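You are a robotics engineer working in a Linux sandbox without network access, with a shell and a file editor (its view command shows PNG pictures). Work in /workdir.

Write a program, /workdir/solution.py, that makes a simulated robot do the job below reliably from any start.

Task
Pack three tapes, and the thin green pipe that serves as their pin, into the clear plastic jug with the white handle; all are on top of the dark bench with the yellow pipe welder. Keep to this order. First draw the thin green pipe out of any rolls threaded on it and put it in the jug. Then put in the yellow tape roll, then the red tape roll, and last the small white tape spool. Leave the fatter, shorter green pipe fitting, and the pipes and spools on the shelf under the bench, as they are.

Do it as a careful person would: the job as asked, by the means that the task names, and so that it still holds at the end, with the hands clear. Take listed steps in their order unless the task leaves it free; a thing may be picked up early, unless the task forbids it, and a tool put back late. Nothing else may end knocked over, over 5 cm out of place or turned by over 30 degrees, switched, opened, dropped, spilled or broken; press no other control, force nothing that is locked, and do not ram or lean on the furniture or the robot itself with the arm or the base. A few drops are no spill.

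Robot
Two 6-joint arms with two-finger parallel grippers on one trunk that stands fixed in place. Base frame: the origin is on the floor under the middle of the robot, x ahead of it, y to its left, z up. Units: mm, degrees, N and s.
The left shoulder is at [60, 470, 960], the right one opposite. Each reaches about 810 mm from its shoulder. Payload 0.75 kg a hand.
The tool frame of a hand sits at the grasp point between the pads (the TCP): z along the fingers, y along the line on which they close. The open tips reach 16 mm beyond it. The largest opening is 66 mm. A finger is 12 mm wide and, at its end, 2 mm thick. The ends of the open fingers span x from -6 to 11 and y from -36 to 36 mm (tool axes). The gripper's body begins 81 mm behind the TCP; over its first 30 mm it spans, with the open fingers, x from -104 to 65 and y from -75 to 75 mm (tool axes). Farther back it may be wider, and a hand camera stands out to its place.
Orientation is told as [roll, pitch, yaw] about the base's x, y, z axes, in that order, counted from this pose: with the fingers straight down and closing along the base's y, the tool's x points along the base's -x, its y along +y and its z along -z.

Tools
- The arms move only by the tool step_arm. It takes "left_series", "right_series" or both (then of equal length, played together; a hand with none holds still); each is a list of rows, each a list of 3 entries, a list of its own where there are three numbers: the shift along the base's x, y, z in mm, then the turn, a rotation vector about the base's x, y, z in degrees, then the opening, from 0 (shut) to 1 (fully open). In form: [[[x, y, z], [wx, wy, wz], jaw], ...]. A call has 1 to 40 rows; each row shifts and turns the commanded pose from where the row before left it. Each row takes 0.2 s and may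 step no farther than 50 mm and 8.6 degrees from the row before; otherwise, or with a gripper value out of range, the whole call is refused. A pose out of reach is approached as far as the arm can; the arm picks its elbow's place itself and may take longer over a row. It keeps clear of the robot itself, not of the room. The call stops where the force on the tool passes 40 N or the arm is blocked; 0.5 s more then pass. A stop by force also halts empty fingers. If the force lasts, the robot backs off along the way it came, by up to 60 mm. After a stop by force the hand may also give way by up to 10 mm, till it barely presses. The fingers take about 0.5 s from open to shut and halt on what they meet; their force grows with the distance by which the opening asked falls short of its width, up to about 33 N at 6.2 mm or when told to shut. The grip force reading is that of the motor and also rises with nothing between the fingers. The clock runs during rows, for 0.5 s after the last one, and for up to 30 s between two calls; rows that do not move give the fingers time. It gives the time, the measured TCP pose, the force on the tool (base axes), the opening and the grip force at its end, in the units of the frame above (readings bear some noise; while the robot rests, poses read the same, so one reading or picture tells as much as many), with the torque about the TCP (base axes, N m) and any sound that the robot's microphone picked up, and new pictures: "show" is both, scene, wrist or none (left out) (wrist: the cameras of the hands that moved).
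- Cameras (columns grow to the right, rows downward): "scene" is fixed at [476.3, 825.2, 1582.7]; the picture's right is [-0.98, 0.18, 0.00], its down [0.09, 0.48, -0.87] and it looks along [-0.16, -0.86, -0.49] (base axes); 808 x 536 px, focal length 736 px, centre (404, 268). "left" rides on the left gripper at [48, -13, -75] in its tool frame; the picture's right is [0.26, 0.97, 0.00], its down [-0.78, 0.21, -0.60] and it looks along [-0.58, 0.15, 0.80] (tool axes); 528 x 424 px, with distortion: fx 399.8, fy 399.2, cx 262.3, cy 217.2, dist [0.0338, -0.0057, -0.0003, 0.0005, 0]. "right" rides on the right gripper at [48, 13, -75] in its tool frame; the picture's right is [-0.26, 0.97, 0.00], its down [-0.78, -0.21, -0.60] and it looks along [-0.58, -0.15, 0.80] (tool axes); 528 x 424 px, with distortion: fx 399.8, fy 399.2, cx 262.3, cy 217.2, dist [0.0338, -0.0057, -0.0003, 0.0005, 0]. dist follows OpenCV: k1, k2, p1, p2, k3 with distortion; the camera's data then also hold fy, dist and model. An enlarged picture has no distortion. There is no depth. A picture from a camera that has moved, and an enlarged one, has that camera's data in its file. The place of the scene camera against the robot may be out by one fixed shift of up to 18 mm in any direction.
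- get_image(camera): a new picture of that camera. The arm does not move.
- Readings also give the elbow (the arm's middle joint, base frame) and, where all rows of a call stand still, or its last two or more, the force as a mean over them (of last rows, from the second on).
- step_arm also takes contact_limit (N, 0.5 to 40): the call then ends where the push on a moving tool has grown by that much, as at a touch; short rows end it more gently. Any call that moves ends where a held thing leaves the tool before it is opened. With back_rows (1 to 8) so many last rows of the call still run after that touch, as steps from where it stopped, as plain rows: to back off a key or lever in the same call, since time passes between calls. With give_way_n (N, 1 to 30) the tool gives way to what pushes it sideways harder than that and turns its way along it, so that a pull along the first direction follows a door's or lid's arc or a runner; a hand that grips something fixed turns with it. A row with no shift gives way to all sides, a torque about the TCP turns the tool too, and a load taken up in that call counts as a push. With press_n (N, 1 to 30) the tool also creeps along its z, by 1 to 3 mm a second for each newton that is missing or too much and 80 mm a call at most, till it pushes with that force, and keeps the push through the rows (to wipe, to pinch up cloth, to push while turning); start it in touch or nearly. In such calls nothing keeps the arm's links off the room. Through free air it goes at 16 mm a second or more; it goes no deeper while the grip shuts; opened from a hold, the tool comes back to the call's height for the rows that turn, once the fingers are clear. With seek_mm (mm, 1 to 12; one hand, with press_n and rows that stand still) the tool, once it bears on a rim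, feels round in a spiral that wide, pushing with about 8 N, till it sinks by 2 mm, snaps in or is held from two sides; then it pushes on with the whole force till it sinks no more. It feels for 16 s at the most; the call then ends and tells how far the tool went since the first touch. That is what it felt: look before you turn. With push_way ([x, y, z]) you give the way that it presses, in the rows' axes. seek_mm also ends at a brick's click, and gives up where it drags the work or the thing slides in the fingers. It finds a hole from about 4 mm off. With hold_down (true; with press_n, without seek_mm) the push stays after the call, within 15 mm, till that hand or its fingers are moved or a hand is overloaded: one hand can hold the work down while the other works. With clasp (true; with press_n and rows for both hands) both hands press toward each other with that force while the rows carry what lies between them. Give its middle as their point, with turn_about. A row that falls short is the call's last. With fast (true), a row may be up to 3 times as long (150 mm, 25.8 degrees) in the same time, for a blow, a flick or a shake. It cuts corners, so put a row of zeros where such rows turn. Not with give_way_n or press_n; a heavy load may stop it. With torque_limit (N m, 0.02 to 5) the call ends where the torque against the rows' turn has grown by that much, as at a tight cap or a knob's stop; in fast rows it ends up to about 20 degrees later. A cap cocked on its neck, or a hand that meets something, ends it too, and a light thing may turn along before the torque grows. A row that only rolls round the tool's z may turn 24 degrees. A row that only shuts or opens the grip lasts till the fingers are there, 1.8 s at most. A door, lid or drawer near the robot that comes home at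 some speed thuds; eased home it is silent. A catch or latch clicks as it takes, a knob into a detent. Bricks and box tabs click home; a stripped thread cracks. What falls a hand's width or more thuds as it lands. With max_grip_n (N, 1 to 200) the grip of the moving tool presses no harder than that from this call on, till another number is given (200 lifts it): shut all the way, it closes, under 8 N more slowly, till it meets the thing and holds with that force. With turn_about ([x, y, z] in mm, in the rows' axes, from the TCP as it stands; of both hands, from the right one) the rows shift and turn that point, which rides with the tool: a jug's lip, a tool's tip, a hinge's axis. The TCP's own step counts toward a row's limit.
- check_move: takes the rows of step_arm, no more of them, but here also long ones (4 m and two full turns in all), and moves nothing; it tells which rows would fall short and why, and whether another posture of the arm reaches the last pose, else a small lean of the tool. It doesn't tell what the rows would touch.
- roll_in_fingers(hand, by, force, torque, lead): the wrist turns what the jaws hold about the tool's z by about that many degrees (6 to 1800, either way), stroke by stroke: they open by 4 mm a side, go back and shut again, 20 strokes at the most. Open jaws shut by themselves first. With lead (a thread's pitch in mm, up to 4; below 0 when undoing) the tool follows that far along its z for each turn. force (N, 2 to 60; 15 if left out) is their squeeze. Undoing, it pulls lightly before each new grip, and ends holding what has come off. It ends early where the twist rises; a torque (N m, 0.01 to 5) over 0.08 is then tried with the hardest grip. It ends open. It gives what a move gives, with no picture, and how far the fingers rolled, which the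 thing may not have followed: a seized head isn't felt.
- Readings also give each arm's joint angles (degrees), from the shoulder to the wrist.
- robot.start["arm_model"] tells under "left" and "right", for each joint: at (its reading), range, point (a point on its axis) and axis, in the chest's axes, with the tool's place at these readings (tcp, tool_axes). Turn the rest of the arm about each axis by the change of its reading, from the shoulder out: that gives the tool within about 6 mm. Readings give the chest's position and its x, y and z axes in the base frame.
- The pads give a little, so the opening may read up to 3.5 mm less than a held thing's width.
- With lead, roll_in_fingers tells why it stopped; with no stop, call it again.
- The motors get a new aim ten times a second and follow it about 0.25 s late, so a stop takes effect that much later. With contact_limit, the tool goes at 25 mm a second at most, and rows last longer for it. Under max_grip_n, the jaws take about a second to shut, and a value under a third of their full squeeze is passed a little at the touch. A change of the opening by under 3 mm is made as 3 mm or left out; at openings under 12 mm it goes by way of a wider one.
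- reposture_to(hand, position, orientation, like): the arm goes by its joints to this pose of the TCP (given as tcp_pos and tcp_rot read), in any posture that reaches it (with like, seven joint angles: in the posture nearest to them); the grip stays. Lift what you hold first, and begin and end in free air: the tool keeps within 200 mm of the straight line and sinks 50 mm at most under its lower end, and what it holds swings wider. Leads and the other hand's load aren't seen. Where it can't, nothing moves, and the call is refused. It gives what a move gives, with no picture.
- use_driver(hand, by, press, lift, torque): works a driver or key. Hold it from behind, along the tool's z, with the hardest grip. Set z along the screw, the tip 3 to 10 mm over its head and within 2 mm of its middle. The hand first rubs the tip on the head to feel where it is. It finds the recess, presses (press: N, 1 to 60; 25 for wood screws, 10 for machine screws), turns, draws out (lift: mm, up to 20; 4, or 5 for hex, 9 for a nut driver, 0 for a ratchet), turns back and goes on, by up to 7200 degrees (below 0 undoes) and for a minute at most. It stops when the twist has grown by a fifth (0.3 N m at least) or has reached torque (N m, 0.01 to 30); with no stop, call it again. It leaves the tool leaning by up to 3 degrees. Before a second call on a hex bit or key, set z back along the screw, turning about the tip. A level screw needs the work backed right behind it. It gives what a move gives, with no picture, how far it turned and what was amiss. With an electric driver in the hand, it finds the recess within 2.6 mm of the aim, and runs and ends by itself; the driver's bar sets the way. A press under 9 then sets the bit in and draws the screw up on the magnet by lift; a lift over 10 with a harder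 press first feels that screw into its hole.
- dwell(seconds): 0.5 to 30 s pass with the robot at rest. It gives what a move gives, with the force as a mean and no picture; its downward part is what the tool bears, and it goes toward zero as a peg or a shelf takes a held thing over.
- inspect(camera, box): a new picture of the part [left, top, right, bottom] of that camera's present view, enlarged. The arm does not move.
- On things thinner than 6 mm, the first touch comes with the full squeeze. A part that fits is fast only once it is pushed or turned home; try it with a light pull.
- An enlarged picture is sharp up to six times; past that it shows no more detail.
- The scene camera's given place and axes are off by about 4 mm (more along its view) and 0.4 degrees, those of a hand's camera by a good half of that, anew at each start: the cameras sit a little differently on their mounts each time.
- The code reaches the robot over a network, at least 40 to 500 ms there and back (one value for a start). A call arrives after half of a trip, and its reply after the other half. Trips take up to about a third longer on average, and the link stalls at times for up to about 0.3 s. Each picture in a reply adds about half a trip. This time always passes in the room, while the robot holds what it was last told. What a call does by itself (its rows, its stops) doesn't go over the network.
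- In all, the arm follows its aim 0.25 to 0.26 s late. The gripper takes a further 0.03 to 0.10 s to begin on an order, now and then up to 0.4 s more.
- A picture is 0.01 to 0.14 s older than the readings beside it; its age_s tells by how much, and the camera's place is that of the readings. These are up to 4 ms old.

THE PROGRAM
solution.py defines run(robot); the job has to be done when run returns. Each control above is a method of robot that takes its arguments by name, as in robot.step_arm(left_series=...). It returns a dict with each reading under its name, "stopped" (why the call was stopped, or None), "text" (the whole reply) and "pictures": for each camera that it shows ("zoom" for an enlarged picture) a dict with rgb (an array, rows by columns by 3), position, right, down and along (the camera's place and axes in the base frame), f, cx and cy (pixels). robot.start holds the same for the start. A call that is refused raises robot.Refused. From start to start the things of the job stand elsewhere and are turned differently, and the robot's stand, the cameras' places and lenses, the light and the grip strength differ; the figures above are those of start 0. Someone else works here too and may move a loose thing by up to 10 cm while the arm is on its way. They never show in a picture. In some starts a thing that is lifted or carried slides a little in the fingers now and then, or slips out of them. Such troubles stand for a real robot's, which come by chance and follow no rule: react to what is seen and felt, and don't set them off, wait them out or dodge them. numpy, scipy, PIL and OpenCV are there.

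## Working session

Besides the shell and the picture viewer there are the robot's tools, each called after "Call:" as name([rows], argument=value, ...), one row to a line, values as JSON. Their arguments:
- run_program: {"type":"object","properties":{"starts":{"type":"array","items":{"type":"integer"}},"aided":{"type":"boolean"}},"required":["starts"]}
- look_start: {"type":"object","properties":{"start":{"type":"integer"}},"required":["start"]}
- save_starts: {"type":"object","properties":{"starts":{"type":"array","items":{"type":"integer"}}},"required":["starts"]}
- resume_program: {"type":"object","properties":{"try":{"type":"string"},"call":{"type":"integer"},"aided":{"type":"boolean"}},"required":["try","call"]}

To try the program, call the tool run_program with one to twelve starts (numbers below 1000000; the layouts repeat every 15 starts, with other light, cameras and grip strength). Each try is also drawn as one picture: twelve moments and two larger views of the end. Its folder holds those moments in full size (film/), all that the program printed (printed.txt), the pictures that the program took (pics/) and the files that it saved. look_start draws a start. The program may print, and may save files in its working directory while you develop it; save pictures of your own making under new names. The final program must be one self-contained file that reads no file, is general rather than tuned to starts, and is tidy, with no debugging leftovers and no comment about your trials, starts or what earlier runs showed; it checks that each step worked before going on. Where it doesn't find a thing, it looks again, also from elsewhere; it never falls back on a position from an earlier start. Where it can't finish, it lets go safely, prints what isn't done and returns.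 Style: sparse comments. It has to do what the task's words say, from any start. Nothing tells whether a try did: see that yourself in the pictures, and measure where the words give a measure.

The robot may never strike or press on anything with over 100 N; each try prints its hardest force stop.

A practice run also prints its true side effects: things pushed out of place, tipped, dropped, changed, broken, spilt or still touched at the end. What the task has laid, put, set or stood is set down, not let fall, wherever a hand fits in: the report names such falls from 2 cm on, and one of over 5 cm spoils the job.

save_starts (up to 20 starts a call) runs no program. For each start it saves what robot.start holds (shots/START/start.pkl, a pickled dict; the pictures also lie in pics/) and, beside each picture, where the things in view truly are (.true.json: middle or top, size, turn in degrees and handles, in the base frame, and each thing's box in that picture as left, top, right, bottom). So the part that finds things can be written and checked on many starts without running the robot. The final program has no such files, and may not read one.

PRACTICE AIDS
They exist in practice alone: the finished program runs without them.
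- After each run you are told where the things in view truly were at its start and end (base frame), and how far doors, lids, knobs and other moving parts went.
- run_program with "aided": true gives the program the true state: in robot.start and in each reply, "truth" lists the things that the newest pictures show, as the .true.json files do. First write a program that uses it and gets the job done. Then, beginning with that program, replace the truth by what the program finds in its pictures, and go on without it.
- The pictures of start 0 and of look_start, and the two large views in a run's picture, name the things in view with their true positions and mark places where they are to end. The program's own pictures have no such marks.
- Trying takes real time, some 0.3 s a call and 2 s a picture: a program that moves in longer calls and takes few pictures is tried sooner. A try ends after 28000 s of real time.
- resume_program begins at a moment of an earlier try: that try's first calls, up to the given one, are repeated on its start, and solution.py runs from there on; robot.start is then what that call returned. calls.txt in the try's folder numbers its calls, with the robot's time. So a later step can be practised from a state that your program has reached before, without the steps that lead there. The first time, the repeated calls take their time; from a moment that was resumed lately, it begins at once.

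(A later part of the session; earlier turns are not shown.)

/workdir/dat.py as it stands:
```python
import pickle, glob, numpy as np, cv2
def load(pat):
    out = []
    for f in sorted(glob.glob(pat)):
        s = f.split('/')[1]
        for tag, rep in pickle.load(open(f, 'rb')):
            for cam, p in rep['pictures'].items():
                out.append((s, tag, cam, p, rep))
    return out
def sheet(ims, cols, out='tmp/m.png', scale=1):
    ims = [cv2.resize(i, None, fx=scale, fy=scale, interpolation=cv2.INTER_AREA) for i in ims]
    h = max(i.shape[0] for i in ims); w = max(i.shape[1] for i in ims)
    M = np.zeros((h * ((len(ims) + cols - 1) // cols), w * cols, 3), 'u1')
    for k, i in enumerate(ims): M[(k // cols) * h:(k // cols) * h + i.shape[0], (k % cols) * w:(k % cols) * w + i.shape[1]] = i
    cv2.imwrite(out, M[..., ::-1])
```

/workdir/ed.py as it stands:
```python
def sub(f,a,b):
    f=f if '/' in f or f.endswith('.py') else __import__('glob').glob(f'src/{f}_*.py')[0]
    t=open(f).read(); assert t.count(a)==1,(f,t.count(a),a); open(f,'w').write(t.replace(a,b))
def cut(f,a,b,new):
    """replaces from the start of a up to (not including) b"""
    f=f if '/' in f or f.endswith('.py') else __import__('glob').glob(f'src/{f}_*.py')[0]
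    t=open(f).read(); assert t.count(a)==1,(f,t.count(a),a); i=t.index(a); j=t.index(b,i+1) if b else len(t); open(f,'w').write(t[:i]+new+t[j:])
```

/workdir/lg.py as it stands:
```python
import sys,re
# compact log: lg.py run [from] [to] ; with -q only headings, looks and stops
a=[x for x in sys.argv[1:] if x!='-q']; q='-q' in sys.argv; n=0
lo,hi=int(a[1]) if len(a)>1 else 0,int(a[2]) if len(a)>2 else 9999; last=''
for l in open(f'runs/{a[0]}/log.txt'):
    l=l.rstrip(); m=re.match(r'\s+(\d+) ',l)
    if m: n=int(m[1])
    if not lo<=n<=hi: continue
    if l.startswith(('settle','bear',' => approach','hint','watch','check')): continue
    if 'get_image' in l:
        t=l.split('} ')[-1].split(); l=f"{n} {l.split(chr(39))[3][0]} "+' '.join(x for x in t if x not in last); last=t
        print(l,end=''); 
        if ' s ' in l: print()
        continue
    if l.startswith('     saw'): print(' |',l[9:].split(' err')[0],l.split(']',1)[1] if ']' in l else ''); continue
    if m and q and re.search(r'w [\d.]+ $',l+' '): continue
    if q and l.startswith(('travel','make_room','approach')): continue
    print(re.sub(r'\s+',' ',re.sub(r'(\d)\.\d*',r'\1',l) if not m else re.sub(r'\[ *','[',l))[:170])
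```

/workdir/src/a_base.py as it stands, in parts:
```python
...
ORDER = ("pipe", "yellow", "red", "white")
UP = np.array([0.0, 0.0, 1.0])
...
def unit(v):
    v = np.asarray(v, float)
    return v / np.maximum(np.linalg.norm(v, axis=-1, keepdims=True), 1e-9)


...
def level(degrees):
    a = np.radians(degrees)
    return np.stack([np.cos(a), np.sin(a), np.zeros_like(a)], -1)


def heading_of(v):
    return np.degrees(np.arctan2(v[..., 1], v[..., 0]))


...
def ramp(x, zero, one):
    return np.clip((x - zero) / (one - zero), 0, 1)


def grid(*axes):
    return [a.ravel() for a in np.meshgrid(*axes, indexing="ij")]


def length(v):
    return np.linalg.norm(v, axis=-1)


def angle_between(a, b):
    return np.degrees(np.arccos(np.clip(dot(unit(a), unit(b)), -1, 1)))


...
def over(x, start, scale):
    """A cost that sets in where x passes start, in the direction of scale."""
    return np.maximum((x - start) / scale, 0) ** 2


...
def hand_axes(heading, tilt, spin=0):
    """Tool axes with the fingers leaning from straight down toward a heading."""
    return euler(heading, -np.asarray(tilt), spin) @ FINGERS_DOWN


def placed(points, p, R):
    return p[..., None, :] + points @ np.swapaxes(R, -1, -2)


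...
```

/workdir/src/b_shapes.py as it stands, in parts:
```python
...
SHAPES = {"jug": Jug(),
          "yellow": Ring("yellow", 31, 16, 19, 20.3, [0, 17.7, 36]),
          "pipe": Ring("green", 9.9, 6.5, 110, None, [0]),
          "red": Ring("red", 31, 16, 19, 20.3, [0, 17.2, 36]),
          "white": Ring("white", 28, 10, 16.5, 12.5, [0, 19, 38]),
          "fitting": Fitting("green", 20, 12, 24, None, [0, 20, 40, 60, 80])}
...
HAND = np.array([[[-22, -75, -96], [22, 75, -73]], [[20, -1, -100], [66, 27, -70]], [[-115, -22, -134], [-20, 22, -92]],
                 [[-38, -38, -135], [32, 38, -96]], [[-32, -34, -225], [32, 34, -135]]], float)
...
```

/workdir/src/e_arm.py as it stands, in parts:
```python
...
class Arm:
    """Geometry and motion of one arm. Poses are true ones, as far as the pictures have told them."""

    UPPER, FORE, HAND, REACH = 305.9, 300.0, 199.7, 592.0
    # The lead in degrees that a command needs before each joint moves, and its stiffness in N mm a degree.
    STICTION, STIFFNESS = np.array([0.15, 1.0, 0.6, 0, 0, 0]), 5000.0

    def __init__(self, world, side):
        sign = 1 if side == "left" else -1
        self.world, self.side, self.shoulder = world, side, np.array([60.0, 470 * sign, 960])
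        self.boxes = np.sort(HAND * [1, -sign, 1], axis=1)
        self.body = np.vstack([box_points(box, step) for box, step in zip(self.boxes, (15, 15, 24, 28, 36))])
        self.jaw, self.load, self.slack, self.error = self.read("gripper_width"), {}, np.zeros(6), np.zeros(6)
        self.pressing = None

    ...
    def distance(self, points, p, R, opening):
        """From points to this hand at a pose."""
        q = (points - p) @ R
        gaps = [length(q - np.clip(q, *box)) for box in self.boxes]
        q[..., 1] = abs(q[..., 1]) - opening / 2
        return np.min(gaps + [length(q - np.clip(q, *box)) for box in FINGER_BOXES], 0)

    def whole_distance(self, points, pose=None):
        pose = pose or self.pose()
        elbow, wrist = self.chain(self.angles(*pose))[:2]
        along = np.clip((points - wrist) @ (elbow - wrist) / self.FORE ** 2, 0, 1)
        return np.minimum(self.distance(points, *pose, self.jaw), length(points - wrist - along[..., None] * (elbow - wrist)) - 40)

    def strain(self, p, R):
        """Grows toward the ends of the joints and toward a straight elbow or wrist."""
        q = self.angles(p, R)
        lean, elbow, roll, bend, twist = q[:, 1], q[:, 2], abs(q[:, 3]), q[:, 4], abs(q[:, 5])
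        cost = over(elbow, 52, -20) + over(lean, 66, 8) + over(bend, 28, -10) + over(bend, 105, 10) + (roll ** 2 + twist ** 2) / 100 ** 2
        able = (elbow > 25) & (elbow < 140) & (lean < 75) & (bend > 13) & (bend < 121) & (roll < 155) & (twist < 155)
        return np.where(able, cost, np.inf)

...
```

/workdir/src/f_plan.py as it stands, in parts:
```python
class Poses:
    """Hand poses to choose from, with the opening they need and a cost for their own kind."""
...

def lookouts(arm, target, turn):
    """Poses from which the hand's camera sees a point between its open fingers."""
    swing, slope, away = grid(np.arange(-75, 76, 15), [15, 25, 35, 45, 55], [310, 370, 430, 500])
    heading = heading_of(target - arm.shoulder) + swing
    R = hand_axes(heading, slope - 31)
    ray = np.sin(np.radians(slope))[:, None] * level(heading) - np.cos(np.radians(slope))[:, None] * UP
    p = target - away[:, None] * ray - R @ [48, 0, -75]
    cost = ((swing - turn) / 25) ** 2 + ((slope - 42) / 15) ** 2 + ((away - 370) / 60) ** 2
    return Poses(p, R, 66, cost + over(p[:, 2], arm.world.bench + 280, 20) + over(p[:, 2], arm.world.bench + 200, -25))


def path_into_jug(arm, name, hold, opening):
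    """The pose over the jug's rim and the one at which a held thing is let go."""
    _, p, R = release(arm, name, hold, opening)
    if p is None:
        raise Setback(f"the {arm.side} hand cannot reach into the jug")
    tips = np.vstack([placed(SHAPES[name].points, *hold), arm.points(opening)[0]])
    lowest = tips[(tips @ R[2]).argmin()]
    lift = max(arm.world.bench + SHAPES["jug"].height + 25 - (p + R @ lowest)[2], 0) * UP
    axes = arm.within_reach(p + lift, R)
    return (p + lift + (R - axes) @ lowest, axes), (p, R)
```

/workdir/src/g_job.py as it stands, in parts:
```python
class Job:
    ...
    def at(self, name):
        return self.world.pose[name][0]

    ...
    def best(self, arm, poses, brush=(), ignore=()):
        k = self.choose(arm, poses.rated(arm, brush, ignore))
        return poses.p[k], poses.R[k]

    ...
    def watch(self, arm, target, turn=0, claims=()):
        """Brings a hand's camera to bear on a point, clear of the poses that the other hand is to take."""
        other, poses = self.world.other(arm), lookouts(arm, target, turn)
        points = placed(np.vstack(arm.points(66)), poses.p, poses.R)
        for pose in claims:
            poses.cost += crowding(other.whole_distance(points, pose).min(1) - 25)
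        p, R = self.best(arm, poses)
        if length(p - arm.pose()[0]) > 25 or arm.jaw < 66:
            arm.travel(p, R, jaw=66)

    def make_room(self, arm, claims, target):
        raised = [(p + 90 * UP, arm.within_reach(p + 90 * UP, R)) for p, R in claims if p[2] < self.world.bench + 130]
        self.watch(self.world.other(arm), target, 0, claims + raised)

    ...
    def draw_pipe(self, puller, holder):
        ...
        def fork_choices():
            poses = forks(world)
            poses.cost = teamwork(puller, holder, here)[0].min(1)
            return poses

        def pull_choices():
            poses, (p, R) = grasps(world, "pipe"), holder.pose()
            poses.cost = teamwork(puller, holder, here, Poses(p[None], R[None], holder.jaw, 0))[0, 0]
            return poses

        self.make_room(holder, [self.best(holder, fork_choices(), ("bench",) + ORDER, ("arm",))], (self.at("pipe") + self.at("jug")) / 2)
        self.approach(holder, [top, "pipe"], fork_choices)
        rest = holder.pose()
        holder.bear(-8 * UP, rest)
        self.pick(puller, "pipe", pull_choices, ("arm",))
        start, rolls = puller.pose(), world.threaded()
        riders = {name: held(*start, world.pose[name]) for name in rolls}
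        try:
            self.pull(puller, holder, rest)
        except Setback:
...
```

```bash
cd /workdir && python lg.py 016_start44 -q | cut -c1-200 | head -150
```

```text
find yellow
1 s P488,-140,915/0 J467,50,935/0 T490,-140,904/0 T490,-140,885/0 W488,-140,868/0
 => hint [ 486 -141 921]
3 r  | y490,-147,900/0* p496,-141,904/0 r490,-147,882/0* w489,-147,864/0* lost fj b850 
pack pipe
find jug
4 s 
 => hint [468 35 944]
7 l  | y491,-145,898/1* p490,-144,909/0 j467,22,929/0 lost f b855 
team
 => team (right 9)
better_places 9
 => better_places ([[ 460 -166 909]].. [6 7 7 7 8 8 8 9 ])
move_stack [[ 460 -166 909]].. [6 7 7 7 8 8 8 9 ]
pick right pipe <lambda>
9 l  | j467,21,930/0 y491,-145,900/0 p490,-144,910/0 lost f b855 
11 l  | j467,21,930/0 y491,-145,900/0 p489,-144,910/0 lost f b855 
12 r  | y492,-144,900/0 p491,-144,911/0 lost f b856 
16 r  | y492,-144,900/0 p491,-143,911/0 lost f b856 
set_down right [[ 460 -166 909]].. [6 7 7 7 8 8 8 9 ]
22 r P490,-143,934/2 T491,-143,923/2 T490,-142,904/2 W488,-142,887/2 | p494,-146,930/3* y493,-146,920/2 lost f b856  p[25.3 -2.4 43.4]/33 y[32.4 -2.4 50.9]/35 r[44.6 -1.  65.5]/35 w[55.9 -0.1 79.8]/35
24 r P455,-166,937/2 T456,-167,926/2 T455,-167,907/2 W453,-168,890/2 | p459,-168,933/0* y458,-169,924/2 lost f b856  p[25.7 -2.2 44.4]/32 y[32.3 -2.3 51. ]/35 r[44.6 -1.  65.5]/35 w[55.9 -0.1 79.8]/35
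let_go right 40
30 r P455,-164,915/1 T456,-164,904/0 T456,-164,885/0 W454,-164,868/0 | p459,-165,910/0 lost f b856 
team
 => team (right 4)
draw_pipe right left
34 r J475,-23,935/0 | y458,-167,901/0 p459,-165,910/0 r457,-167,883/2* w455,-167,865/3* lost f b856 
38 r J490,-25,935/0 | y458,-167,901/0 p459,-165,910/0 w455,-167,865/3* lost f b856 
39 l  | y459,-168,902/0 p458,-167,912/0 lost f b857 
41 l  | y459,-169,901/0 p459,-167,912/0 lost f b857 
pick right pipe pull_choices (arm)
47 r P455,-164,915/0 J502,-26,935/0 | y460,-168,902/0 p459,-167,912/0 lost fj b857 
SETBACK in check the jug one has been moved
SETBACK in travel the jug one has been moved
SETBACK in approach the jug one has been moved
SETBACK in pick the jug one has been moved
SETBACK in draw_pipe the jug one has been moved
recover True
withdraw left
find jug
58 l J504,-29,935/0 | j512,-53,931/0 lost f b856 
find yellow
61 r  | y460,-168,902/0 p459,-167,912/0 r459,-168,883/0 w458,-168,865/0 lost f b857 
find pipe
62 r  | y460,-168,902/0 p459,-167,912/0 r459,-168,883/0 w458,-168,865/0 lost f b857 
team
 => team (right 5)
draw_pipe right left
65 r  | y460,-168,902/0 p459,-167,912/0 r460,-168,883/0 w458,-168,865/0 lost f b857 
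69 r  | y460,-168,902/0 p459,-167,912/0 lost f b857 
70 l  | y460,-168,902/0 p459,-167,912/0 lost f b857 
74 l  | y460,-168,902/0 p459,-167,912/0 lost f b857 
pick right pipe pull_choices (arm)
79 r  | j515,-50,931/0 y461,-168,901/0 p460,-167,912/0 lost f b857 
81 r  | j516,-50,931/0 y461,-168,901/0 p460,-167,912/0 lost f b857 
83 r P454,-164,915/0 | j516,-50,931/0 y461,-168,901/0 p460,-167,912/0 lost f b857 
pull right left ([ 450 -163 924] R(-29,74))
100 l P451,-226,1010/4 T458,-164,904/0 T458,-164,885/0 W456,-164,868/0 | y461,-167,902/0 lost f b857 
put_in_jug right pipe
101 r  | p459,-227,1007/0* lost f b857  p[25.  -1.6 37.5]/35
108 l P509,-38,1089/32 | j517,-51,931/0 lost f b857 
109 r P509,-38,1090/32 | p517,-43,1086/30* lost f b857  p[24.7 -0.4 39.1]/35
let_go right 28
120 r P502,-18,920/15 | lost fp b857  p[25.  -1.6 37.5]/35
confirm right pipe
121 l  | j517,-51,931/0 p518,-28,906/12* lost f b856 
 => confirm True
pack yellow
packer yellow
 => packer right
pick right yellow <lambda>
123 l  | j517,-51,931/0 lost f b856 
125 l  | j517,-51,931/0 lost f b856 
126 r  | y463,-168,901/0 lost f b856 
128 r  | y463,-168,901/0 lost f b856 
put_in_jug right yellow
133 r T463,-162,932/0 T459,-163,885/0 W457,-163,868/0 | r463,-167,883/0 y466,-166,928/0* lost f b856  y[ 2.2 23.3 10.4]/10
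137 l T504,-35,1056/26 | j517,-51,931/0 lost f b856 
138 r T505,-34,1056/26 | y510,-38,1054/25* lost f b856  y[ 1.9 23.3 11.5]/9
let_go right 23
145 r P502,-15,920/11 T511,-65,873/180 | lost fy b856  y[ 2.2 23.3 10.4]/10
confirm right yellow
146 l  | j517,-51,931/0 y513,-57,878/3* lost f b856 
 => confirm True
pack red
packer red
 => packer right
pick right red <lambda>
148 l  | j517,-51,930/0 lost f b856 
150 l  | j517,-51,930/0 lost f b856 
151 r  | r463,-167,883/0 lost f b856 
153 r  | r463,-167,883/0 lost f b856 
put_in_jug right red
158 r T463,-163,913/1 | r467,-165,910/0* lost f b856  r[ 2.8 22.7 11.4]/10
163 l T512,-33,1058/26 | j517,-51,930/0 lost f b856 
164 r  | r518,-36,1055/25* lost f b856  r[ 2.3 22.2 11.7]/10
let_go right 23
172 r P502,-25,919/0 T511,-66,909/98 | lost fr b856  r[ 2.8 22.7 11.4]/10
confirm right red
173 l  | j517,-51,930/0 r518,-63,906/81* lost f b856 
 => confirm True
pack white
packer white
 => packer right
pick right white <lambda>
175 l  | j517,-51,930/0 lost f b856 
177 l  | j517,-51,930/0 lost f b856 
180 l  | j517,-51,930/0 lost f b856 
181 r  | w462,-167,864/0 lost f b856 
185 r  | w462,-167,864/0 lost f b856 
put_in_jug right white
190 r W463,-161,894/0 | w467,-164,890/0* lost f b856  w[ 3.3 -0.5  9.5]/9
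197 l W516,-43,1056/30 | j517,-50,930/0 lost f b856 
198 r  | w522,-46,1053/30* lost f b856  w[ 3.3 -0.8 10.3]/9
let_go right 62
205 r P501,-26,919/0 T511,-65,909/99 W526,-23,890/90 | lost fw b856  w[ 3.3 -0.5  9.5]/9
confirm right white
206 l  | j517,-50,930/0 lost fw b856 
208 r  | j517,-51,930/0 lost fw b856 
209 r  | j517,-51,930/0 lost fw b856 
210 l  | j517,-51,930/0 lost fw b856 
 => confirm True
cpu 44 calls 210
```

```bash
cd /workdir && cat rv.py lg.py ed.py; python lg.py 016_start49 20 30 | cut -c1-220
```

```text
# re-runs recorded looks from their state and draws the fits: rv.py run call call ...
from rp import *
import pickle
from dat import sheet
def restore(run,k,P=None):
    P=P or pictures(run); _,cam,pic,rep,loads,pose=[x for x in P if x[0]==k][0]
    f=Fake(rep); f.rep,f.pic=rep,pic; w=World(f); wanted={}
    if os.path.exists(run+'/looks.pkl'):
        L=pickle.load(open(run+'/looks.pkl','rb'))
        if k in L:
            w.belief.state,w.belief.spread,pose,w.lost,w.resting,w.packed,w.back,wanted,arms=L[k]; w.pose.update(pose)
            for s,a in w.arms.items(): a.load,a.jaw,a.error=arms[s]
    return w,cam,wanted,rec.truth(rep)
def draw(im,v,shape,p,R,col):
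    q,_,span,_=v.outline(shape,p[None],R[None],4)
    for u in v.project(q[0][span[0]>0]).round().astype(int): cv2.circle(im,tuple(map(int,np.clip(u,-5,2000))),0,col)
def show(w,cam,wanted,T,quiet=False):
    fits=[]; fit=View.fit
    def g(v,shape,p,R,*a):
        s=fit(v,shape,p,R,*a); n=[k for k in SHAPES if SHAPES[k] is shape][0]; fits.append((n,s,v.eye,v.axes)); w.v=v; return s
    v0=w.view(w.arms[cam]); pred={n:w.pose[n] for n in w.pose if n in w.loose()}; eye0=v0.eye,v0.axes
    View.fit=g; seen=w.look(w.arms[cam],**wanted); View.fit=fit
    v=w.v if fits else w.view(w.arms[cam]); im=(255*(v.rgb/255)**.7*(.6+.4*v.open[...,None])).astype('u1')
    for n in pred if os.environ.get('PRED') else (): draw(im,v0,SHAPES[n],*pred[n],(0,255,0))
    for n in seen: draw(im,v,SHAPES[n],*(carried(*w.arms[cam].pose(),w.arms[cam].load[n]) if n in w.arms[cam].load else w.pose[n]),(0,255,255))
    for n,s,eye,axes in fits:
        if s.shown>.1:
            if n not in seen and s.match>.3 and not os.environ.get('PRED'): v.eye,v.axes=eye,axes; draw(im,v,SHAPES[n],s.p,s.R,(255,0,255))
            if not quiet: print('  ',n,s.p,'tilt %.0f match %.2f shown %.2f'%(angle_between(s.R[:,2],UP),s.match,s.shown))
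    print('seen',seen,'lost',w.lost); return im
if __name__=='__main__':
    ims=[]
    for a in sys.argv[1:]:
        if not a.isdigit(): run='runs/'+a; P=pictures(run); continue
        w,cam,wanted,T=restore(run,int(a),P); print(a,cam,wanted)
        if os.environ.get('WANT'): wanted={n:(T[n][0],200) for n in os.environ['WANT'].split()}
        ims.append(show(w,cam,wanted,T,os.environ.get('Q')))
    sheet(ims,min(len(ims),2 if len(ims)==4 else 3))
import sys,re
# compact log: lg.py run [from] [to] ; with -q only headings, looks and stops
a=[x for x in sys.argv[1:] if x!='-q']; q='-q' in sys.argv; n=0
lo,hi=int(a[1]) if len(a)>1 else 0,int(a[2]) if len(a)>2 else 9999; last=''
for l in open(f'runs/{a[0]}/log.txt'):
    l=l.rstrip(); m=re.match(r'\s+(\d+) ',l)
    if m: n=int(m[1])
    if not lo<=n<=hi: continue
    if l.startswith(('settle','bear',' => approach','hint','watch','check')): continue
    if 'get_image' in l:
        t=l.split('} ')[-1].split(); l=f"{n} {l.split(chr(39))[3][0]} "+' '.join(x for x in t if x not in last); last=t
        print(l,end=''); 
        if ' s ' in l: print()
        continue
    if l.startswith('     saw'): print(' |',l[9:].split(' err')[0],l.split(']',1)[1] if ']' in l else ''); continue
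    if m and q and re.search(r'w [\d.]+ $',l+' '): continue
    if q and l.startswith(('travel','make_room','approach')): continue
    print(re.sub(r'\s+',' ',re.sub(r'(\d)\.\d*',r'\1',l) if not m else re.sub(r'\[ *','[',l))[:170])
def sub(f,a,b):
    f=f if '/' in f or f.endswith('.py') else __import__('glob').glob(f'src/{f}_*.py')[0]
    t=open(f).read(); assert t.count(a)==1,(f,t.count(a),a); open(f,'w').write(t.replace(a,b))
def cut(f,a,b,new):
    """replaces from the start of a up to (not including) b"""
    f=f if '/' in f or f.endswith('.py') else __import__('glob').glob(f'src/{f}_*.py')[0]
    t=open(f).read(); assert t.count(a)==1,(f,t.count(a),a); i=t.index(a); j=t.index(b,i+1) if b else len(t); open(f,'w').write(t[:i]+new+t[j:])
 20 r 33.0 2 [3.1 4.1 -11.2] -> [437.8 -198.1 967. ] [3.7 -35.2 39.9] F [-8. -5. 2.] w 38.1
 21 r 34.4 2 [0. 0. 0.] -> [438. -196.7 966.8] [4.2 -35.3 39.7] F [-10. -6. 1.] w 18.2
 22 r 35.5 2 [-0.7 -0.5 34.4] -> [436.6 -197.3 982.8] [4. -35.1 39.8] F [0. -1. -10.] w 18.2
set_down right [[416 169 911]].. [10 10 10 10 10 10 10 11]
23 r P437,-190,931/0 J437,-55,935/0 T439,-191,920/0 T439,-191,901/0 W437,-191,884/0 | p433,-190,927/0* y434,-191,916/0 lost f b856  p[28.2  0.  45. ]/35 y[34.2 -1.2 53.4]/35 r[46.  -2.1 66.6]/35 w[57.2 -0.5 78.7]/35
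travel right [416 106 986] R(75,35) (bench)
 24 r 38.5 6 [-46.6 -55.8 96.5] -> [395.1 -249.5 1083.5] [4.4 -35.5 39.7] F [1. 2. -9.] w 18.2
 25 r 42.6 17 [47.6 198.4 70.7] -> [442.4 -57.2 1161.7] [1.2 -47.4 57.2] F [-13. -13. -10.] w 18.2
 26 r 46.1 13 [-18. 158.1 -132.9] -> [422.2 106.6 1034.8] [1.4 -44.8 69.6] F [2. 4. 5.] w 18.0
 27 r 47.2 2 [-1. -6. -46.] -> [421.5 99.8 986.9] [3.6 -38.6 69.6] F [-2. -2. 2.] w 18.0
 28 r 48.2 1 [3. 0.6 2.6] -> [422.8 99.1 984.5] [4.1 -37. 70.3] F [-21. -27. -8.] w 18.0
29 r P420,109,931/1 T417,102,920/1 T421,110,901/1 W419,109,884/1 | p415,111,926/2* y411,100,916/1 lost f b856  p[26.8  1.  47.3]/33 y[42.3  2.1 48.3]/36 r[46.  -2.1 66.6]/35 w[57.2 -0.5 78.7]/35
SETBACK in set_down the right hand finds no pose that is free and within reach
SETBACK in move_stack the right hand finds no pose that is free and within reach
recover True
set_down right [[419 108 866]].. [0 0 0 0 0 0 0 0 0 0 3 3 3 3 3 3]
30 r T417,102,921/1 | p415,111,927/4* y411,100,917/1 lost f b856  p[26.   0.8 47.6]/32 y[42.   1.9 48.3]/36 r[46.  -2.1 66.6]/35 w[57.2 -0.5 78.7]/35
travel right [ 417 -214 987] R(36,32) (bench)
SETBACK in travel the right hand has no free way
SETBACK in set_down the right hand has no free way
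recover True
set_down right [[419 108 866]].. [0 0 0 0 0 0 0 0 0 0 3 3 3 3 3 3]
```

```bash
cd /workdir && python lg.py 016_start44 8 58 | cut -c1-200; grep -n " J[0-9]" runs/016_start44/log.txt | sed -E 's/^[0-9]+: +([0-9]+) .*(J[-0-9,\/]+).*/\1 \2/' | head -20 | tr '\n' ' '
```

```text
 8 r 19.3 9 [105.3 88. -85.8] -> [426.3 -181.7 1035.1] [1.2 -34.7 28. ] F [-11. -9. -4.] w 38.1
9 l P488,-140,915/0 J467,50,935/0 T490,-140,904/0 T490,-140,885/0 W488,-140,868/0 | j467,21,930/0 y491,-145,900/0 p490,-144,910/0 lost f b855 
 10 r 20.9 3 [41.1 23.2 -28.2] -> [465.2 -159.7 1008.3] [1.8 -34.9 27.7] F [-13. -8. -4.] w 38.1
11 l  | j467,21,930/0 y491,-145,900/0 p489,-144,910/0 lost f b855 
12 r  | y492,-144,900/0 p491,-144,911/0 lost f b856 
 13 r 22.9 3 [16.6 5.3 -23.8] -> [483.6 -151.8 984.8] [2.3 -34.6 27.1] F [-13. -9. -1.] w 38.1
 14 r 23.7 1 [-6.2 -6.5 10.2] -> [483.9 -154.1 981.5] [2.3 -34.3 27.2] F [14. 12. -1.] w 38.1
 15 r 24.5 1 [-3.4 1.8 3.4] -> [481.1 -154.6 984.9] [2.1 -34.5 27.1] F [15. 11. -1.] w 38.1
16 r  | y492,-144,900/0 p491,-143,911/0 lost f b856 
 17 r 26.2 3 [13.2 4.9 -21.5] -> [487.5 -151.4 975.1] [2.4 -35.2 26.7] F [-11. -8. 1.] w 38.1
 18 r 27.2 2 [4.8 2.5 -11.5] -> [492.1 -150.4 963.8] [2.8 -34.4 26. ] F [-13. -9. -1.] w 38.1
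 19 r 28.4 2 [0. 0. 0.] -> [492.9 -149.6 963.9] [2.8 -34.6 26.2] F [-14. -10. -0.] w 18.6
 20 r 29.4 2 [-0.6 -0.5 36.9] -> [493.7 -148.4 976.1] [2.8 -34. 26.2] F [0. 2. -9.] w 18.6
 21 r 30.2 1 [-5.1 -4.3 -2.7] -> [492.5 -149.9 982. ] [2.7 -34.3 26.3] F [14. 12. -4.] w 18.6
set_down right [[ 460 -166 909]].. [6 7 7 7 8 8 8 9 ]
22 r P490,-143,934/2 T491,-143,923/2 T490,-142,904/2 W488,-142,887/2 | p494,-146,930/3* y493,-146,920/2 lost f b856  p[25.3 -2.4 43.4]/33 y[32.4 -2.4 50.9]/35 r[44.6 -1.  65.5]/35 w[55.9 -0.1 79.8]/35
travel right [ 455 -164 983 ] R(34,33) (bench)
 23 r 31.9 3 [-34.7 -18.2 1.3] -> [457.6 -169.8 985.7] [-0.2 -32.8 35.6] F [14. 13. -1.] w 18.6
24 r P455,-166,937/2 T456,-167,926/2 T455,-167,907/2 W453,-168,890/2 | p459,-168,933/0* y458,-169,924/2 lost f b856  p[25.7 -2.2 44.4]/32 y[32.3 -2.3 51. ]/35 r[44.6 -1.  65.5]/35 w[55.9 -0.1 79.8]/35
travel right [ 455 -164 970 ] R(34,32) (bench)
 25 r 33.5 1 [-1. 4.4 -31.8] -> [457.3 -168.7 975. ] [-0.7 -32.6 35.9] F [2. 2. 6.] w 18.6
 26 r 34.5 2 [0.3 0.7 -13.9] -> [457.7 -166.2 963.4] [-0.5 -33. 35.9] F [1. 0. 8.] w 18.6
 27 r 35.3 1 [0.3 -1.7 -2.3] -> [457.8 -166.2 963.3] [-0.5 -33. 35.8] F [-5. -5. 6.] w 18.6
let_go right 40
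 28 r 36.5 2 [0. 0. 0.] -> [457.4 -166.6 958.3] [-0.5 -32.2 35.8] F [2. -1. 4.] w 40.8
 29 r 38.1 5 [3.8 3. 70.6] -> [459.8 -164.4 1005.5] [-0.4 -32.5 35.6] F [1. 0. -10.] w 40.8
30 r P455,-164,915/1 T456,-164,904/0 T456,-164,885/0 W454,-164,868/0 | p459,-165,910/0 lost f b856 
team
 => team (right 4)
draw_pipe right left
make_room left (([ 452 -160 925] R(-37,65))) [464 -71 920]
travel right [ 324 -209 1121] R(44,14) jaw=66
 31 r 42.0 11 [-135.9 -50.7 113.9] -> [328.5 -213.7 1127.5] [1.8 -14.6 41.9] F [1. 0. -8.] w 65.6
 32 r 42.8 1 [-2.4 5. -25.1] -> [325.2 -212.2 1120.4] [1.7 -13. 42.8] F [1. -0. 6.] w 65.6
approach left (yellow pipe) fork_choices
travel left [ 420 -135 956] R(-37,65) jaw=46
 33 l 47.5 18 [5.8 -240.9 -132.5] -> [333.6 -58.1 1025.6] [7.9 -63.4 -43.7] F [-5. 16. -1.] w 45.9
34 r J475,-23,935/0 | y458,-167,901/0 p459,-165,910/0 r457,-167,883/2* w455,-167,865/3* lost f b856 
 35 l 49.5 5 [64.9 -51.7 -44.8] -> [398.8 -109.5 976.5] [5.8 -64.7 -41.5] F [-8. 16. 2.] w 45.9
 36 l 50.5 2 [26.3 -14.6 -21.6] -> [423.8 -124. 953.3] [6.2 -65.1 -42.3] F [-9. 18. 3.] w 45.9
 37 l 51.3 1 [3.4 -6.6 6.3] -> [427.9 -130.8 958.4] [7.4 -66.3 -43.8] F [-9. 18. 3.] w 45.9
38 r J490,-25,935/0 | y458,-167,901/0 p459,-165,910/0 w455,-167,865/3* lost f b856 
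39 l  | y459,-168,902/0 p458,-167,912/0 lost f b857 
 40 l 53.6 3 [2.2 -28.6 -8.5] -> [433.5 -157.9 948.7] [5.7 -67.7 -43.1] F [-9. 22. 2.] w 45.9
41 l  | y459,-169,901/0 p459,-167,912/0 lost f b857 
 42 l 55.5 3 [11.8 -4.2 -6.7] -> [440.1 -166.5 943.9] [6.3 -67.8 -43.6] F [-11. 24. 4.] w 45.9
 43 l 56.5 2 [8.7 -2.4 -8.9] -> [449.4 -169.1 936.3] [5.7 -67.6 -42.8] F [-11. 24. 5.] w 45.9
 44 l 57.5 2 [-2. 4.8 -31.1] -> [450.6 -168.8 935.7] [7.1 -67.7 -43.9] F [2. -9. 13.] w 45.9
pick right pipe pull_choices (arm)
approach right (pipe) pull_choices (arm)
travel right [ 466 -193 1010 ] R(105,35) jaw=38
 45 r 60.9 13 [160.6 -41.3 -60.8] -> [480.2 -252.5 1052.7] [3.6 -37.3 100.7] F [-20. -3. -7.] w 37.8
 46 r 61.7 1 [-6.9 17.4 -17.8] -> [477. -235.7 1040.8] [3.1 -37.1 101.9] F [3. -0. 6.] w 37.8
47 r P455,-164,915/0 J502,-26,935/0 | y460,-168,902/0 p459,-167,912/0 lost fj b857 
SETBACK in check the jug one has been moved
SETBACK in travel the jug one has been moved
SETBACK in approach the jug one has been moved
SETBACK in pick the jug one has been moved
SETBACK in draw_pipe the jug one has been moved
recover True
 48 l 64.6 3 [3.6 -4.1 30.4] -> [451.5 -168.3 935.8] [6.1 -67.4 -42.9] F [-5. 8. 4.] w 45.9
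 49 l 65.6 2 [0. 0. 0.] -> [451.8 -168.4 935.8] [6. -67.5 -42.9] F [-4. 6. 5.] w 45.9
withdraw left
 50 l 67.6 7 [-2.5 2.4 85.9] -> [453. -167.1 984.7] [6.3 -66.6 -43.1] F [0. 2. -9.] w 45.9
find jug
travel left [ 336 168 1132 ] R(-47,14) jaw=66
 51 l 69.0 1 [-8.8 2.5 10.2] -> [445.7 -166. 997.7] [7.5 -66. -44.1] F [2. -4. -7.] w 65.9
 52 l 69.8 1 [-2.5 5.3 26.6] -> [443.2 -163.2 1023.6] [7.2 -66.7 -43.7] F [0. 1. -8.] w 65.9
 53 l 70.8 1 [-5.4 6.3 20. ] -> [440.9 -158.3 1049.8] [4.8 -67.6 -41.3] F [10. -24. -2.] w 65.9
 54 l 71.7 1 [-8.9 5.7 12.7] -> [432.4 -152.9 1064.7] [7.2 -67.3 -43.4] F [12. -30. 1.] w 65.9
 55 l 73.5 6 [-13.5 63.6 70.8] -> [416.1 -93.3 1141.5] [8.9 -60.4 -43. ] F [10. -22. 5.] w 65.9
 56 l 76.9 14 [-86.3 258.3 -4.3] -> [330.5 166.1 1154.8] [2.5 -15.5 -46.3] F [9. -14. 10.] w 65.9
 57 l 78.2 3 [11.9 4.8 -34.5] -> [336.7 179.2 1134.8] [3.1 -12.3 -46.7] F [0. -3. 7.] w 65.9
58 l J504,-29,935/0 | j512,-53,931/0 lost f b856 
find yellow
travel right [ 303 -286 1102] R(36,14) jaw=66
1 J467,50,935/0 3 J467,50,935/0 4 J467,50,935/0 7 J467,50,935/0 9 J467,50,935/0 11 J467,50,935/0 12 J467,50,935/0 16 J467,50,935/0 22 J467,50,935/0 24 J467,50,935/0 30 J467,50,935/0 34 J475,-23,935/0 38 J490,-25,935/0 39 J490,-25,935/0 41 J490,-25,935/0 47 J502,-26,935/0 58 J504,-29,935/0 61 J504,-29,935/0 62 J504,-29,935/0 65 J504,-29,935/0 
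```

View /workdir/runs/016_start44/film.png

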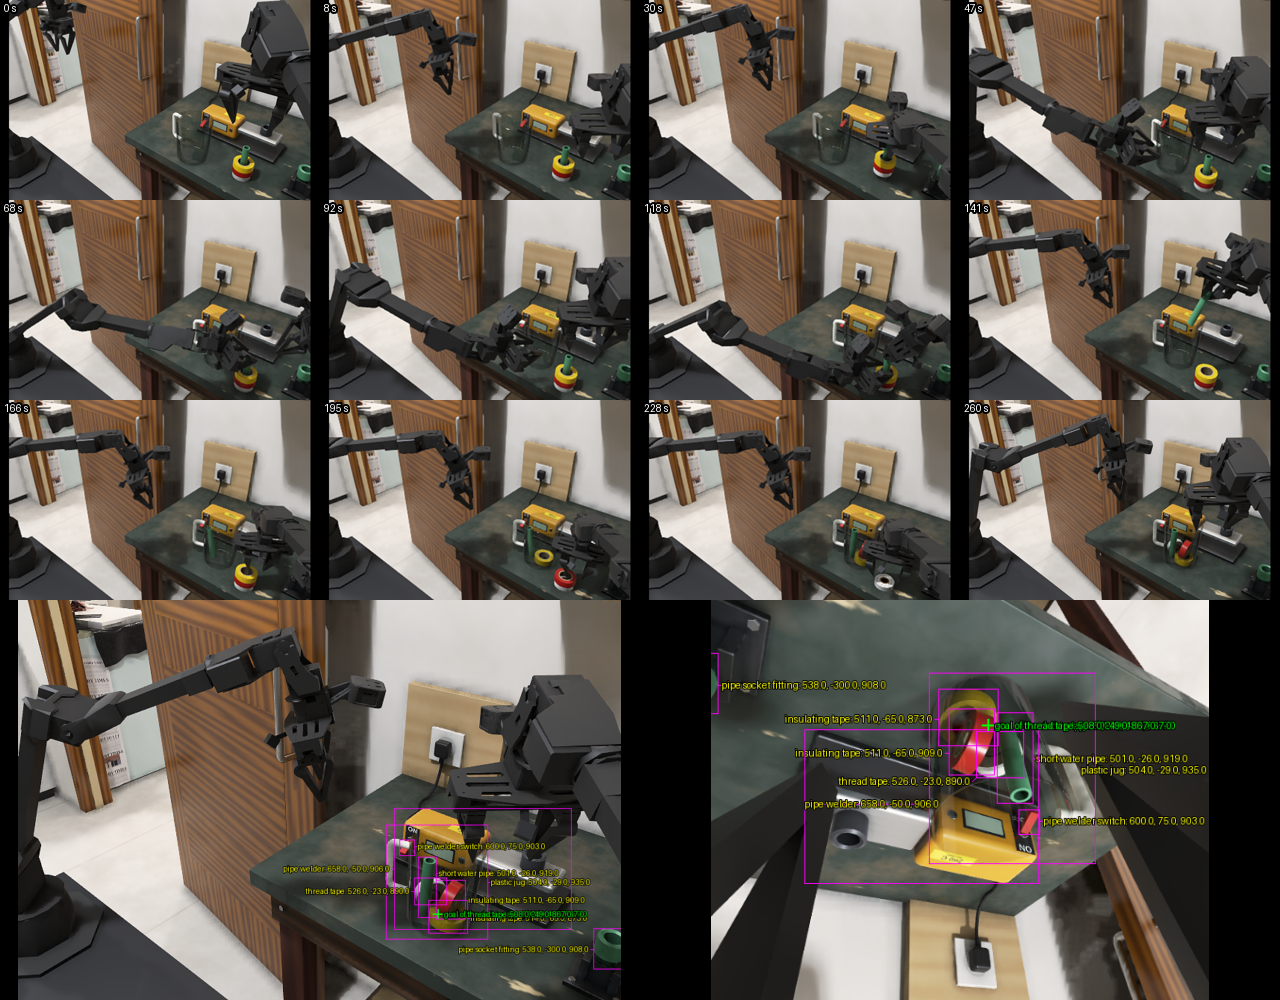

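```bash
cd /workdir && PRED=1 python rv.py 016_start44 30 34 38 47 2>&1 | cut -c1-160
```

```text
30 right {}
   pipe [ 459.4 -165.5  911.2] tilt 1 match 0.77 shown 0.32
seen ['pipe'] lost {'fitting'}
34 right {}
   jug [492.4  17.1 922.4] tilt 2 match 0.14 shown 0.87
   jug [467.7  20.1 931.8] tilt 3 match 0.11 shown 0.53
   yellow [ 456.9 -170.   902.6] tilt 0 match 0.90 shown 0.87
   pipe [ 466.3 -163.1  903.6] tilt 1 match 0.85 shown 0.56
   red [ 457.3 -168.   885. ] tilt 2 match 0.67 shown 0.37
   white [ 454.3 -168.3  869.5] tilt 3 match 0.73 shown 0.32
seen ['yellow', 'pipe', 'red', 'white'] lost {'fitting'}
38 right {}
   jug [465.7  20.2 936.1] tilt 1 match 0.29 shown 0.14
   jug [465.7  20.2 936.1] tilt 1 match 0.29 shown 0.14
   yellow [ 457.6 -167.9  901.8] tilt 0 match 0.84 shown 0.79
   pipe [ 463.9 -162.9  905.6] tilt 1 match 0.89 shown 0.58
   red [ 457.  -167.9  884.6] tilt 2 match 0.83 shown 0.30
   white [ 454.1 -168.4  869.6] tilt 3 match 0.74 shown 0.32
seen ['yellow', 'pipe', 'white'] lost {'fitting'}
47 right {}
   jug [471.1  27.5 924.1] tilt 3 match 0.27 shown 0.79
   jug [471.2  24.  930.4] tilt 7 match 0.30 shown 0.79
   jug [439.8 164.7 936.6] tilt 4 match 0.34 shown 0.87
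   jug [487.5  -4.3 929.5] tilt 5 match 0.39 shown 0.40
   jug [472.4 -51.3 929. ] tilt 4 match 0.20 shown 0.38
   jug [421.6  49.6 923.8] tilt 6 match 0.37 shown 0.40
   jug [469.  -76.6 934.6] tilt 2 match 0.21 shown 0.37
   jug [452.2 169.2 939.2] tilt 4 match 0.25 shown 0.98
   jug [415.   44.5 935.6] tilt 5 match 0.28 shown 0.36
   jug [416.4 164.1 930.5] tilt 7 match 0.32 shown 0.83
   yellow [ 461.3 -163.6  907.5] tilt 0 match 0.53 shown 0.33
   pipe [ 456.4 -152.9  902.1] tilt 1 match 0.60 shown 0.53
seen ['yellow', 'pipe'] lost {'jug', 'fitting'}
```

View /workdir/tmp/m.png

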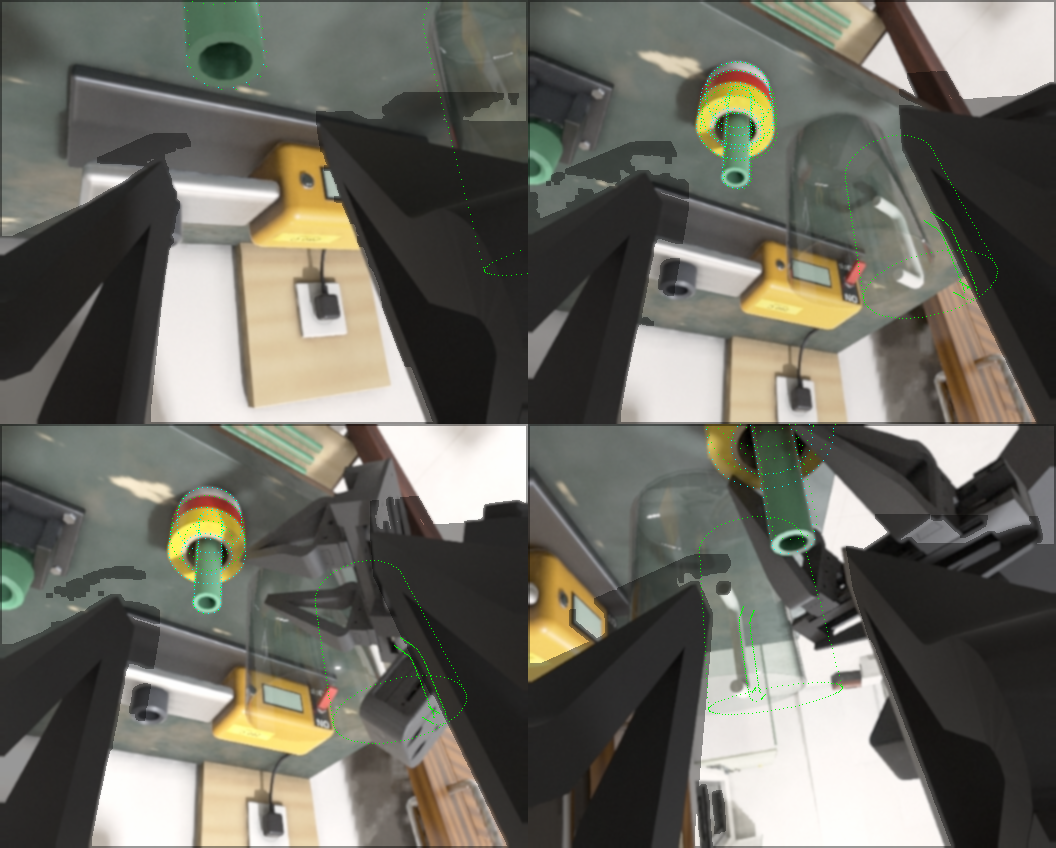

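```bash
cd /workdir && cp -r src old/src_016 && cat > tmp/e1.py <<'EOF'
from ed import *
sub('e','305.9, 300.0, 199.7, 592.0','305.9, 300.0, 199.7, 588.0')
sub('e','''        cost = over(elbow, 52, -20) + over(lean, 66, 8) + over(bend, 28, -10) + over(bend, 105, 10) + (roll ** 2 + twist ** 2) / 100 ** 2
''','''        cost = over(elbow, 52, -20) + over(elbow, 35, -4) + over(lean, 66, 8) + over(bend, 28, -10) + over(bend, 105, 10)
        cost += (roll ** 2 + twist ** 2) / 100 ** 2
''')
sub('e','''        self.boxes = np.sort(HAND * [1, -sign, 1], axis=1)
''','''        self.boxes = np.sort(HAND * [1, -sign, 1], axis=1)
        self.eye, self.gaze = np.array([48, -13 * sign, -75]), unit([-0.58, 0.15 * sign, 0.8])
''')
cut('f','def lookouts(','def path_into_jug','''def lookouts(arm, target, turn):
    """Poses from which the hand's camera sees a point between its open fingers."""
    swing, slope, away = grid(np.arange(-75, 76, 15), [15, 25, 35, 45, 55], [310, 370, 430, 500])
    heading = heading_of(target - arm.shoulder) + swing
    R = hand_axes(heading, slope - 31)
    ray = np.sin(np.radians(slope))[:, None] * level(heading) - np.cos(np.radians(slope))[:, None] * UP
    p = target - away[:, None] * ray - R @ (arm.eye * [1, 0, 1])
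    cost = ((swing - turn) / 25) ** 2 + ((slope - 42) / 15) ** 2 + ((away - 370) / 60) ** 2
    return Poses(p, R, 66, cost + over(p[:, 2], arm.world.bench + 280, 20) + over(p[:, 2], arm.world.bench + 200, -25))


def hidden(arm, poses, points, claims):
    """The share of some points that each lookout misses: out of frame, or behind its fingers or the other hand."""
    other, eye = arm.world.other(arm), poses.p + poses.R @ arm.eye
    rays = unit((points - eye[:, None]) @ poses.R)
    gaps = arm.distance(arm.eye + np.arange(50, 131, 10)[:, None, None, None] * rays, np.zeros(3), np.eye(3), 66).min(0)
    missed = np.maximum(ramp(gaps, 9, 2), ramp(angle_between(rays, arm.gaze), 24, 30))
    lines = points + np.linspace(0.1, 0.7, 10)[:, None, None, None] * (eye[:, None] - points)
    for pose in claims:
        missed = np.maximum(missed, 0.4 * (other.whole_distance(lines, pose).min(0) < 8))
    return missed.mean(1)


''')
sub('g','''        p, R = self.best(arm, poses)
        if length(p - arm.pose()[0]) > 25''','''        if "jug" not in self.world.lost and length(self.at("jug") - target) < 200:
            poses.cost += 4 * hidden(arm, poses, placed(SHAPES["jug"].handle[1:7], *self.world.pose["jug"]), claims)
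        p, R = self.best(arm, poses)
        if length(p - arm.pose()[0]) > 25''')
sub('g','''        self.make_room(holder, [self.best(holder, fork_choices(), ("bench",) + ORDER, ("arm",))], (self.at("pipe") + self.at("jug")) / 2)
''','''        self.make_room(holder, [self.best(holder, fork_choices(), ("bench",) + ORDER, ("arm",))], 0.3 * self.at("pipe") + 0.7 * self.at("jug"))
''')
EOF
python tmp/e1.py; PYTHONPATH=. python tmp/e1.py 2>&1 | tail -3; cat rp.py; cat tp.py; cat build.sh; python lg.py 016_start47 120 130 -q | cut -c1-200
```

```text
    t=open(f).read(); assert t.count(a)==1,(f,t.count(a),a); open(f,'w').write(t.replace(a,b))
                             ^^^^^^^^^^^^^
AssertionError: ('src/e_arm.py', 0, '305.9, 300.0, 199.7, 592.0')
# replays recorded runs through the World
import sys,time,rec
from rec import *
for _f in sorted(glob.glob('/workdir/src/[a-f]_*.py')): exec(compile(open(_f).read(), _f, 'exec'))
np.set_printoptions(precision=1,suppress=True,linewidth=200)
class Fake:
    def __init__(s,start): s.start=start
    def get_image(s,camera): return {**s.rep,'pictures':{camera:s.pic}}
def err(w,n,T):
    p,R=w.pose[n]; e=p-T[n][0]; return f"{n[0]}({e[0]:.0f},{e[1]:.0f},{e[2]:.0f}|{angle_between(R[:,2]*np.sign(R[2,2]),UP):.0f}/{T[n][2]:.0f})"+('' if n in w.resting else '*')
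if __name__=='__main__':
  for run in sys.argv[1:]:
    P=pictures(run); f=Fake(P[0][3]); w=World(f); print('==',run)
    for k,cam,pic,rep,loads,_ in P:
        f.rep,f.pic=rep,pic; T=rec.truth(rep); t=time.time()
        if 'fitting' in T: T['fitting']=(T['fitting'][0]+26*UP,*T['fitting'][1:])
        if cam=='scene':
            if k==0: print('scene',{n:(p-T[n][0]).round() if n in T else p for n,p in w.hints(SHAPES).items()},round(time.time()-t,1))
            continue
        for s,l in loads.items(): w.arms[s].load=l
        seen=w.look(w.arms[cam],w.lost)
        print(k,cam[0],' '.join(err(w,n,T) if n in T else n+str(w.pose[n][0]) for n in seen),'lost',''.join(n[0] for n in w.lost),'b%.0f'%w.bench,'%.1fs'%(time.time()-t))
# planner study on the true layouts: tp.py layouts
from rv import *
exec(open('src/g_job.py').read())
def make(s,jit=0):
    st=pickle.load(open(f'shots/{s}/start.pkl','rb')); w=World(Fake(st)); rng=np.random.default_rng(jit)
    T={}
    for f in glob.glob(f'shots/{s}/pics/*.true.json'):
        d=json.load(open(f)); d=d if isinstance(d,list) else d.get('things',d.get('truth')); T.update(rec.truth({'truth':d}))
    p=T['pipe'][0]; I=np.eye(3)
    w.pose.update(pipe=(p,I),yellow=(p+[1,0,-10.5],I),red=(p+[1,0,-29.5],I),white=(p+[0,0,-47],I),jug=(T['jug'][0]+(rng.normal(0,4,3)*[1,1,0] if jit else 0),T['jug'][1]),fitting=(p+[50,-160,19],I))
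    w.lost=set(); w.home={n:w.pose[n][0] for n in w.pose}; w.back=max(p[0]+100,T['jug'][0][0]+65)
    j=Job.__new__(Job); j.world=w; j.arms=list(w.arms.values()); j.setbacks=0; j.chance=rng
    return w,j
def describe(j):
    w=j.world; arm,c=j.team(); C=teamwork(arm,w.other(arm),np.zeros((1,3)))[0]; a,b=np.unravel_index(C.argmin(),C.shape); F=forks(w); G=grasps(w,'pipe'); h=w.other(arm)
    ready=F.p[a]+40*unit(0.3*UP-F.R[a][:,2]); ign=ORDER+('arm',)
    return f"{arm.side[0]} {c:.1f} fork({heading_of(F.R[a][:,2]):.0f},{angle_between(F.R[a][:,2],-UP):.0f}) gap {h.clearance(np.array([F.p[a],ready]),F.R[[a,a]],46,('bench',),ign).round()} reach {length((F.p[a]-h.shoulder)[:2]):.0f} pull({heading_of(G.R[b][:,2]):.0f},{angle_between(G.R[b][:,2],-UP):.0f})"
if __name__=='__main__':
  for s in map(int,sys.argv[1:]):
    w,j=make(s); c=j.team()[1]; line=f'{s}: '+describe(j)
    if c>6:
        P,costs=j.better_places(c); here=w.pose['pipe'][0]; line+=' | '+' '.join(f'({d[0]:.0f},{d[1]:.0f}){k:.1f}' for d,k in zip(P[:4]-here,costs))
        if len(P):
            for n in ORDER: w.pose[n]=(w.pose[n][0]+P[0]-here,w.pose[n][1])
            line+=' -> '+describe(j)
    print(line,flush=True)
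#!/bin/bash
cd /workdir
python3 - "$@" <<'P'
import sys,glob
files=sorted(glob.glob('src/[a-z]_*.py'))
if 'stub' in sys.argv: files=sorted([f for f in files if '/d_' not in f]+['stub/d_world.py'],key=lambda f:f.split('/')[1])
text='\n\n\n'.join(open(f).read().strip('\n') for f in files)+'\n'
if 'final' not in sys.argv: text+=open('z_dev.py').read()
open('solution.py','w').write(text)
compile(text,'solution.py','exec')
P
120 r P449,40,904/54 J436,54,935/0 T464,67,895/90 T463,33,1059/30 W437,-139,868/0 | r471,30,1053/29* lost  b854  r[  5.2 -20.7  12.1]/10
let_go right 23
127 r P451,39,904/54 J438,53,935/0 T454,72,895/90 T470,30,912/36 | lost r b854  r[  4.9 -20.1  11.1]/10
confirm right red
128 l  | j464,44,928/0 r508,9,861/39* lost  b854 
 => confirm False
find jug
129 l  | j463,43,928/0 r509,8,860/39* lost  b854 
find red
```

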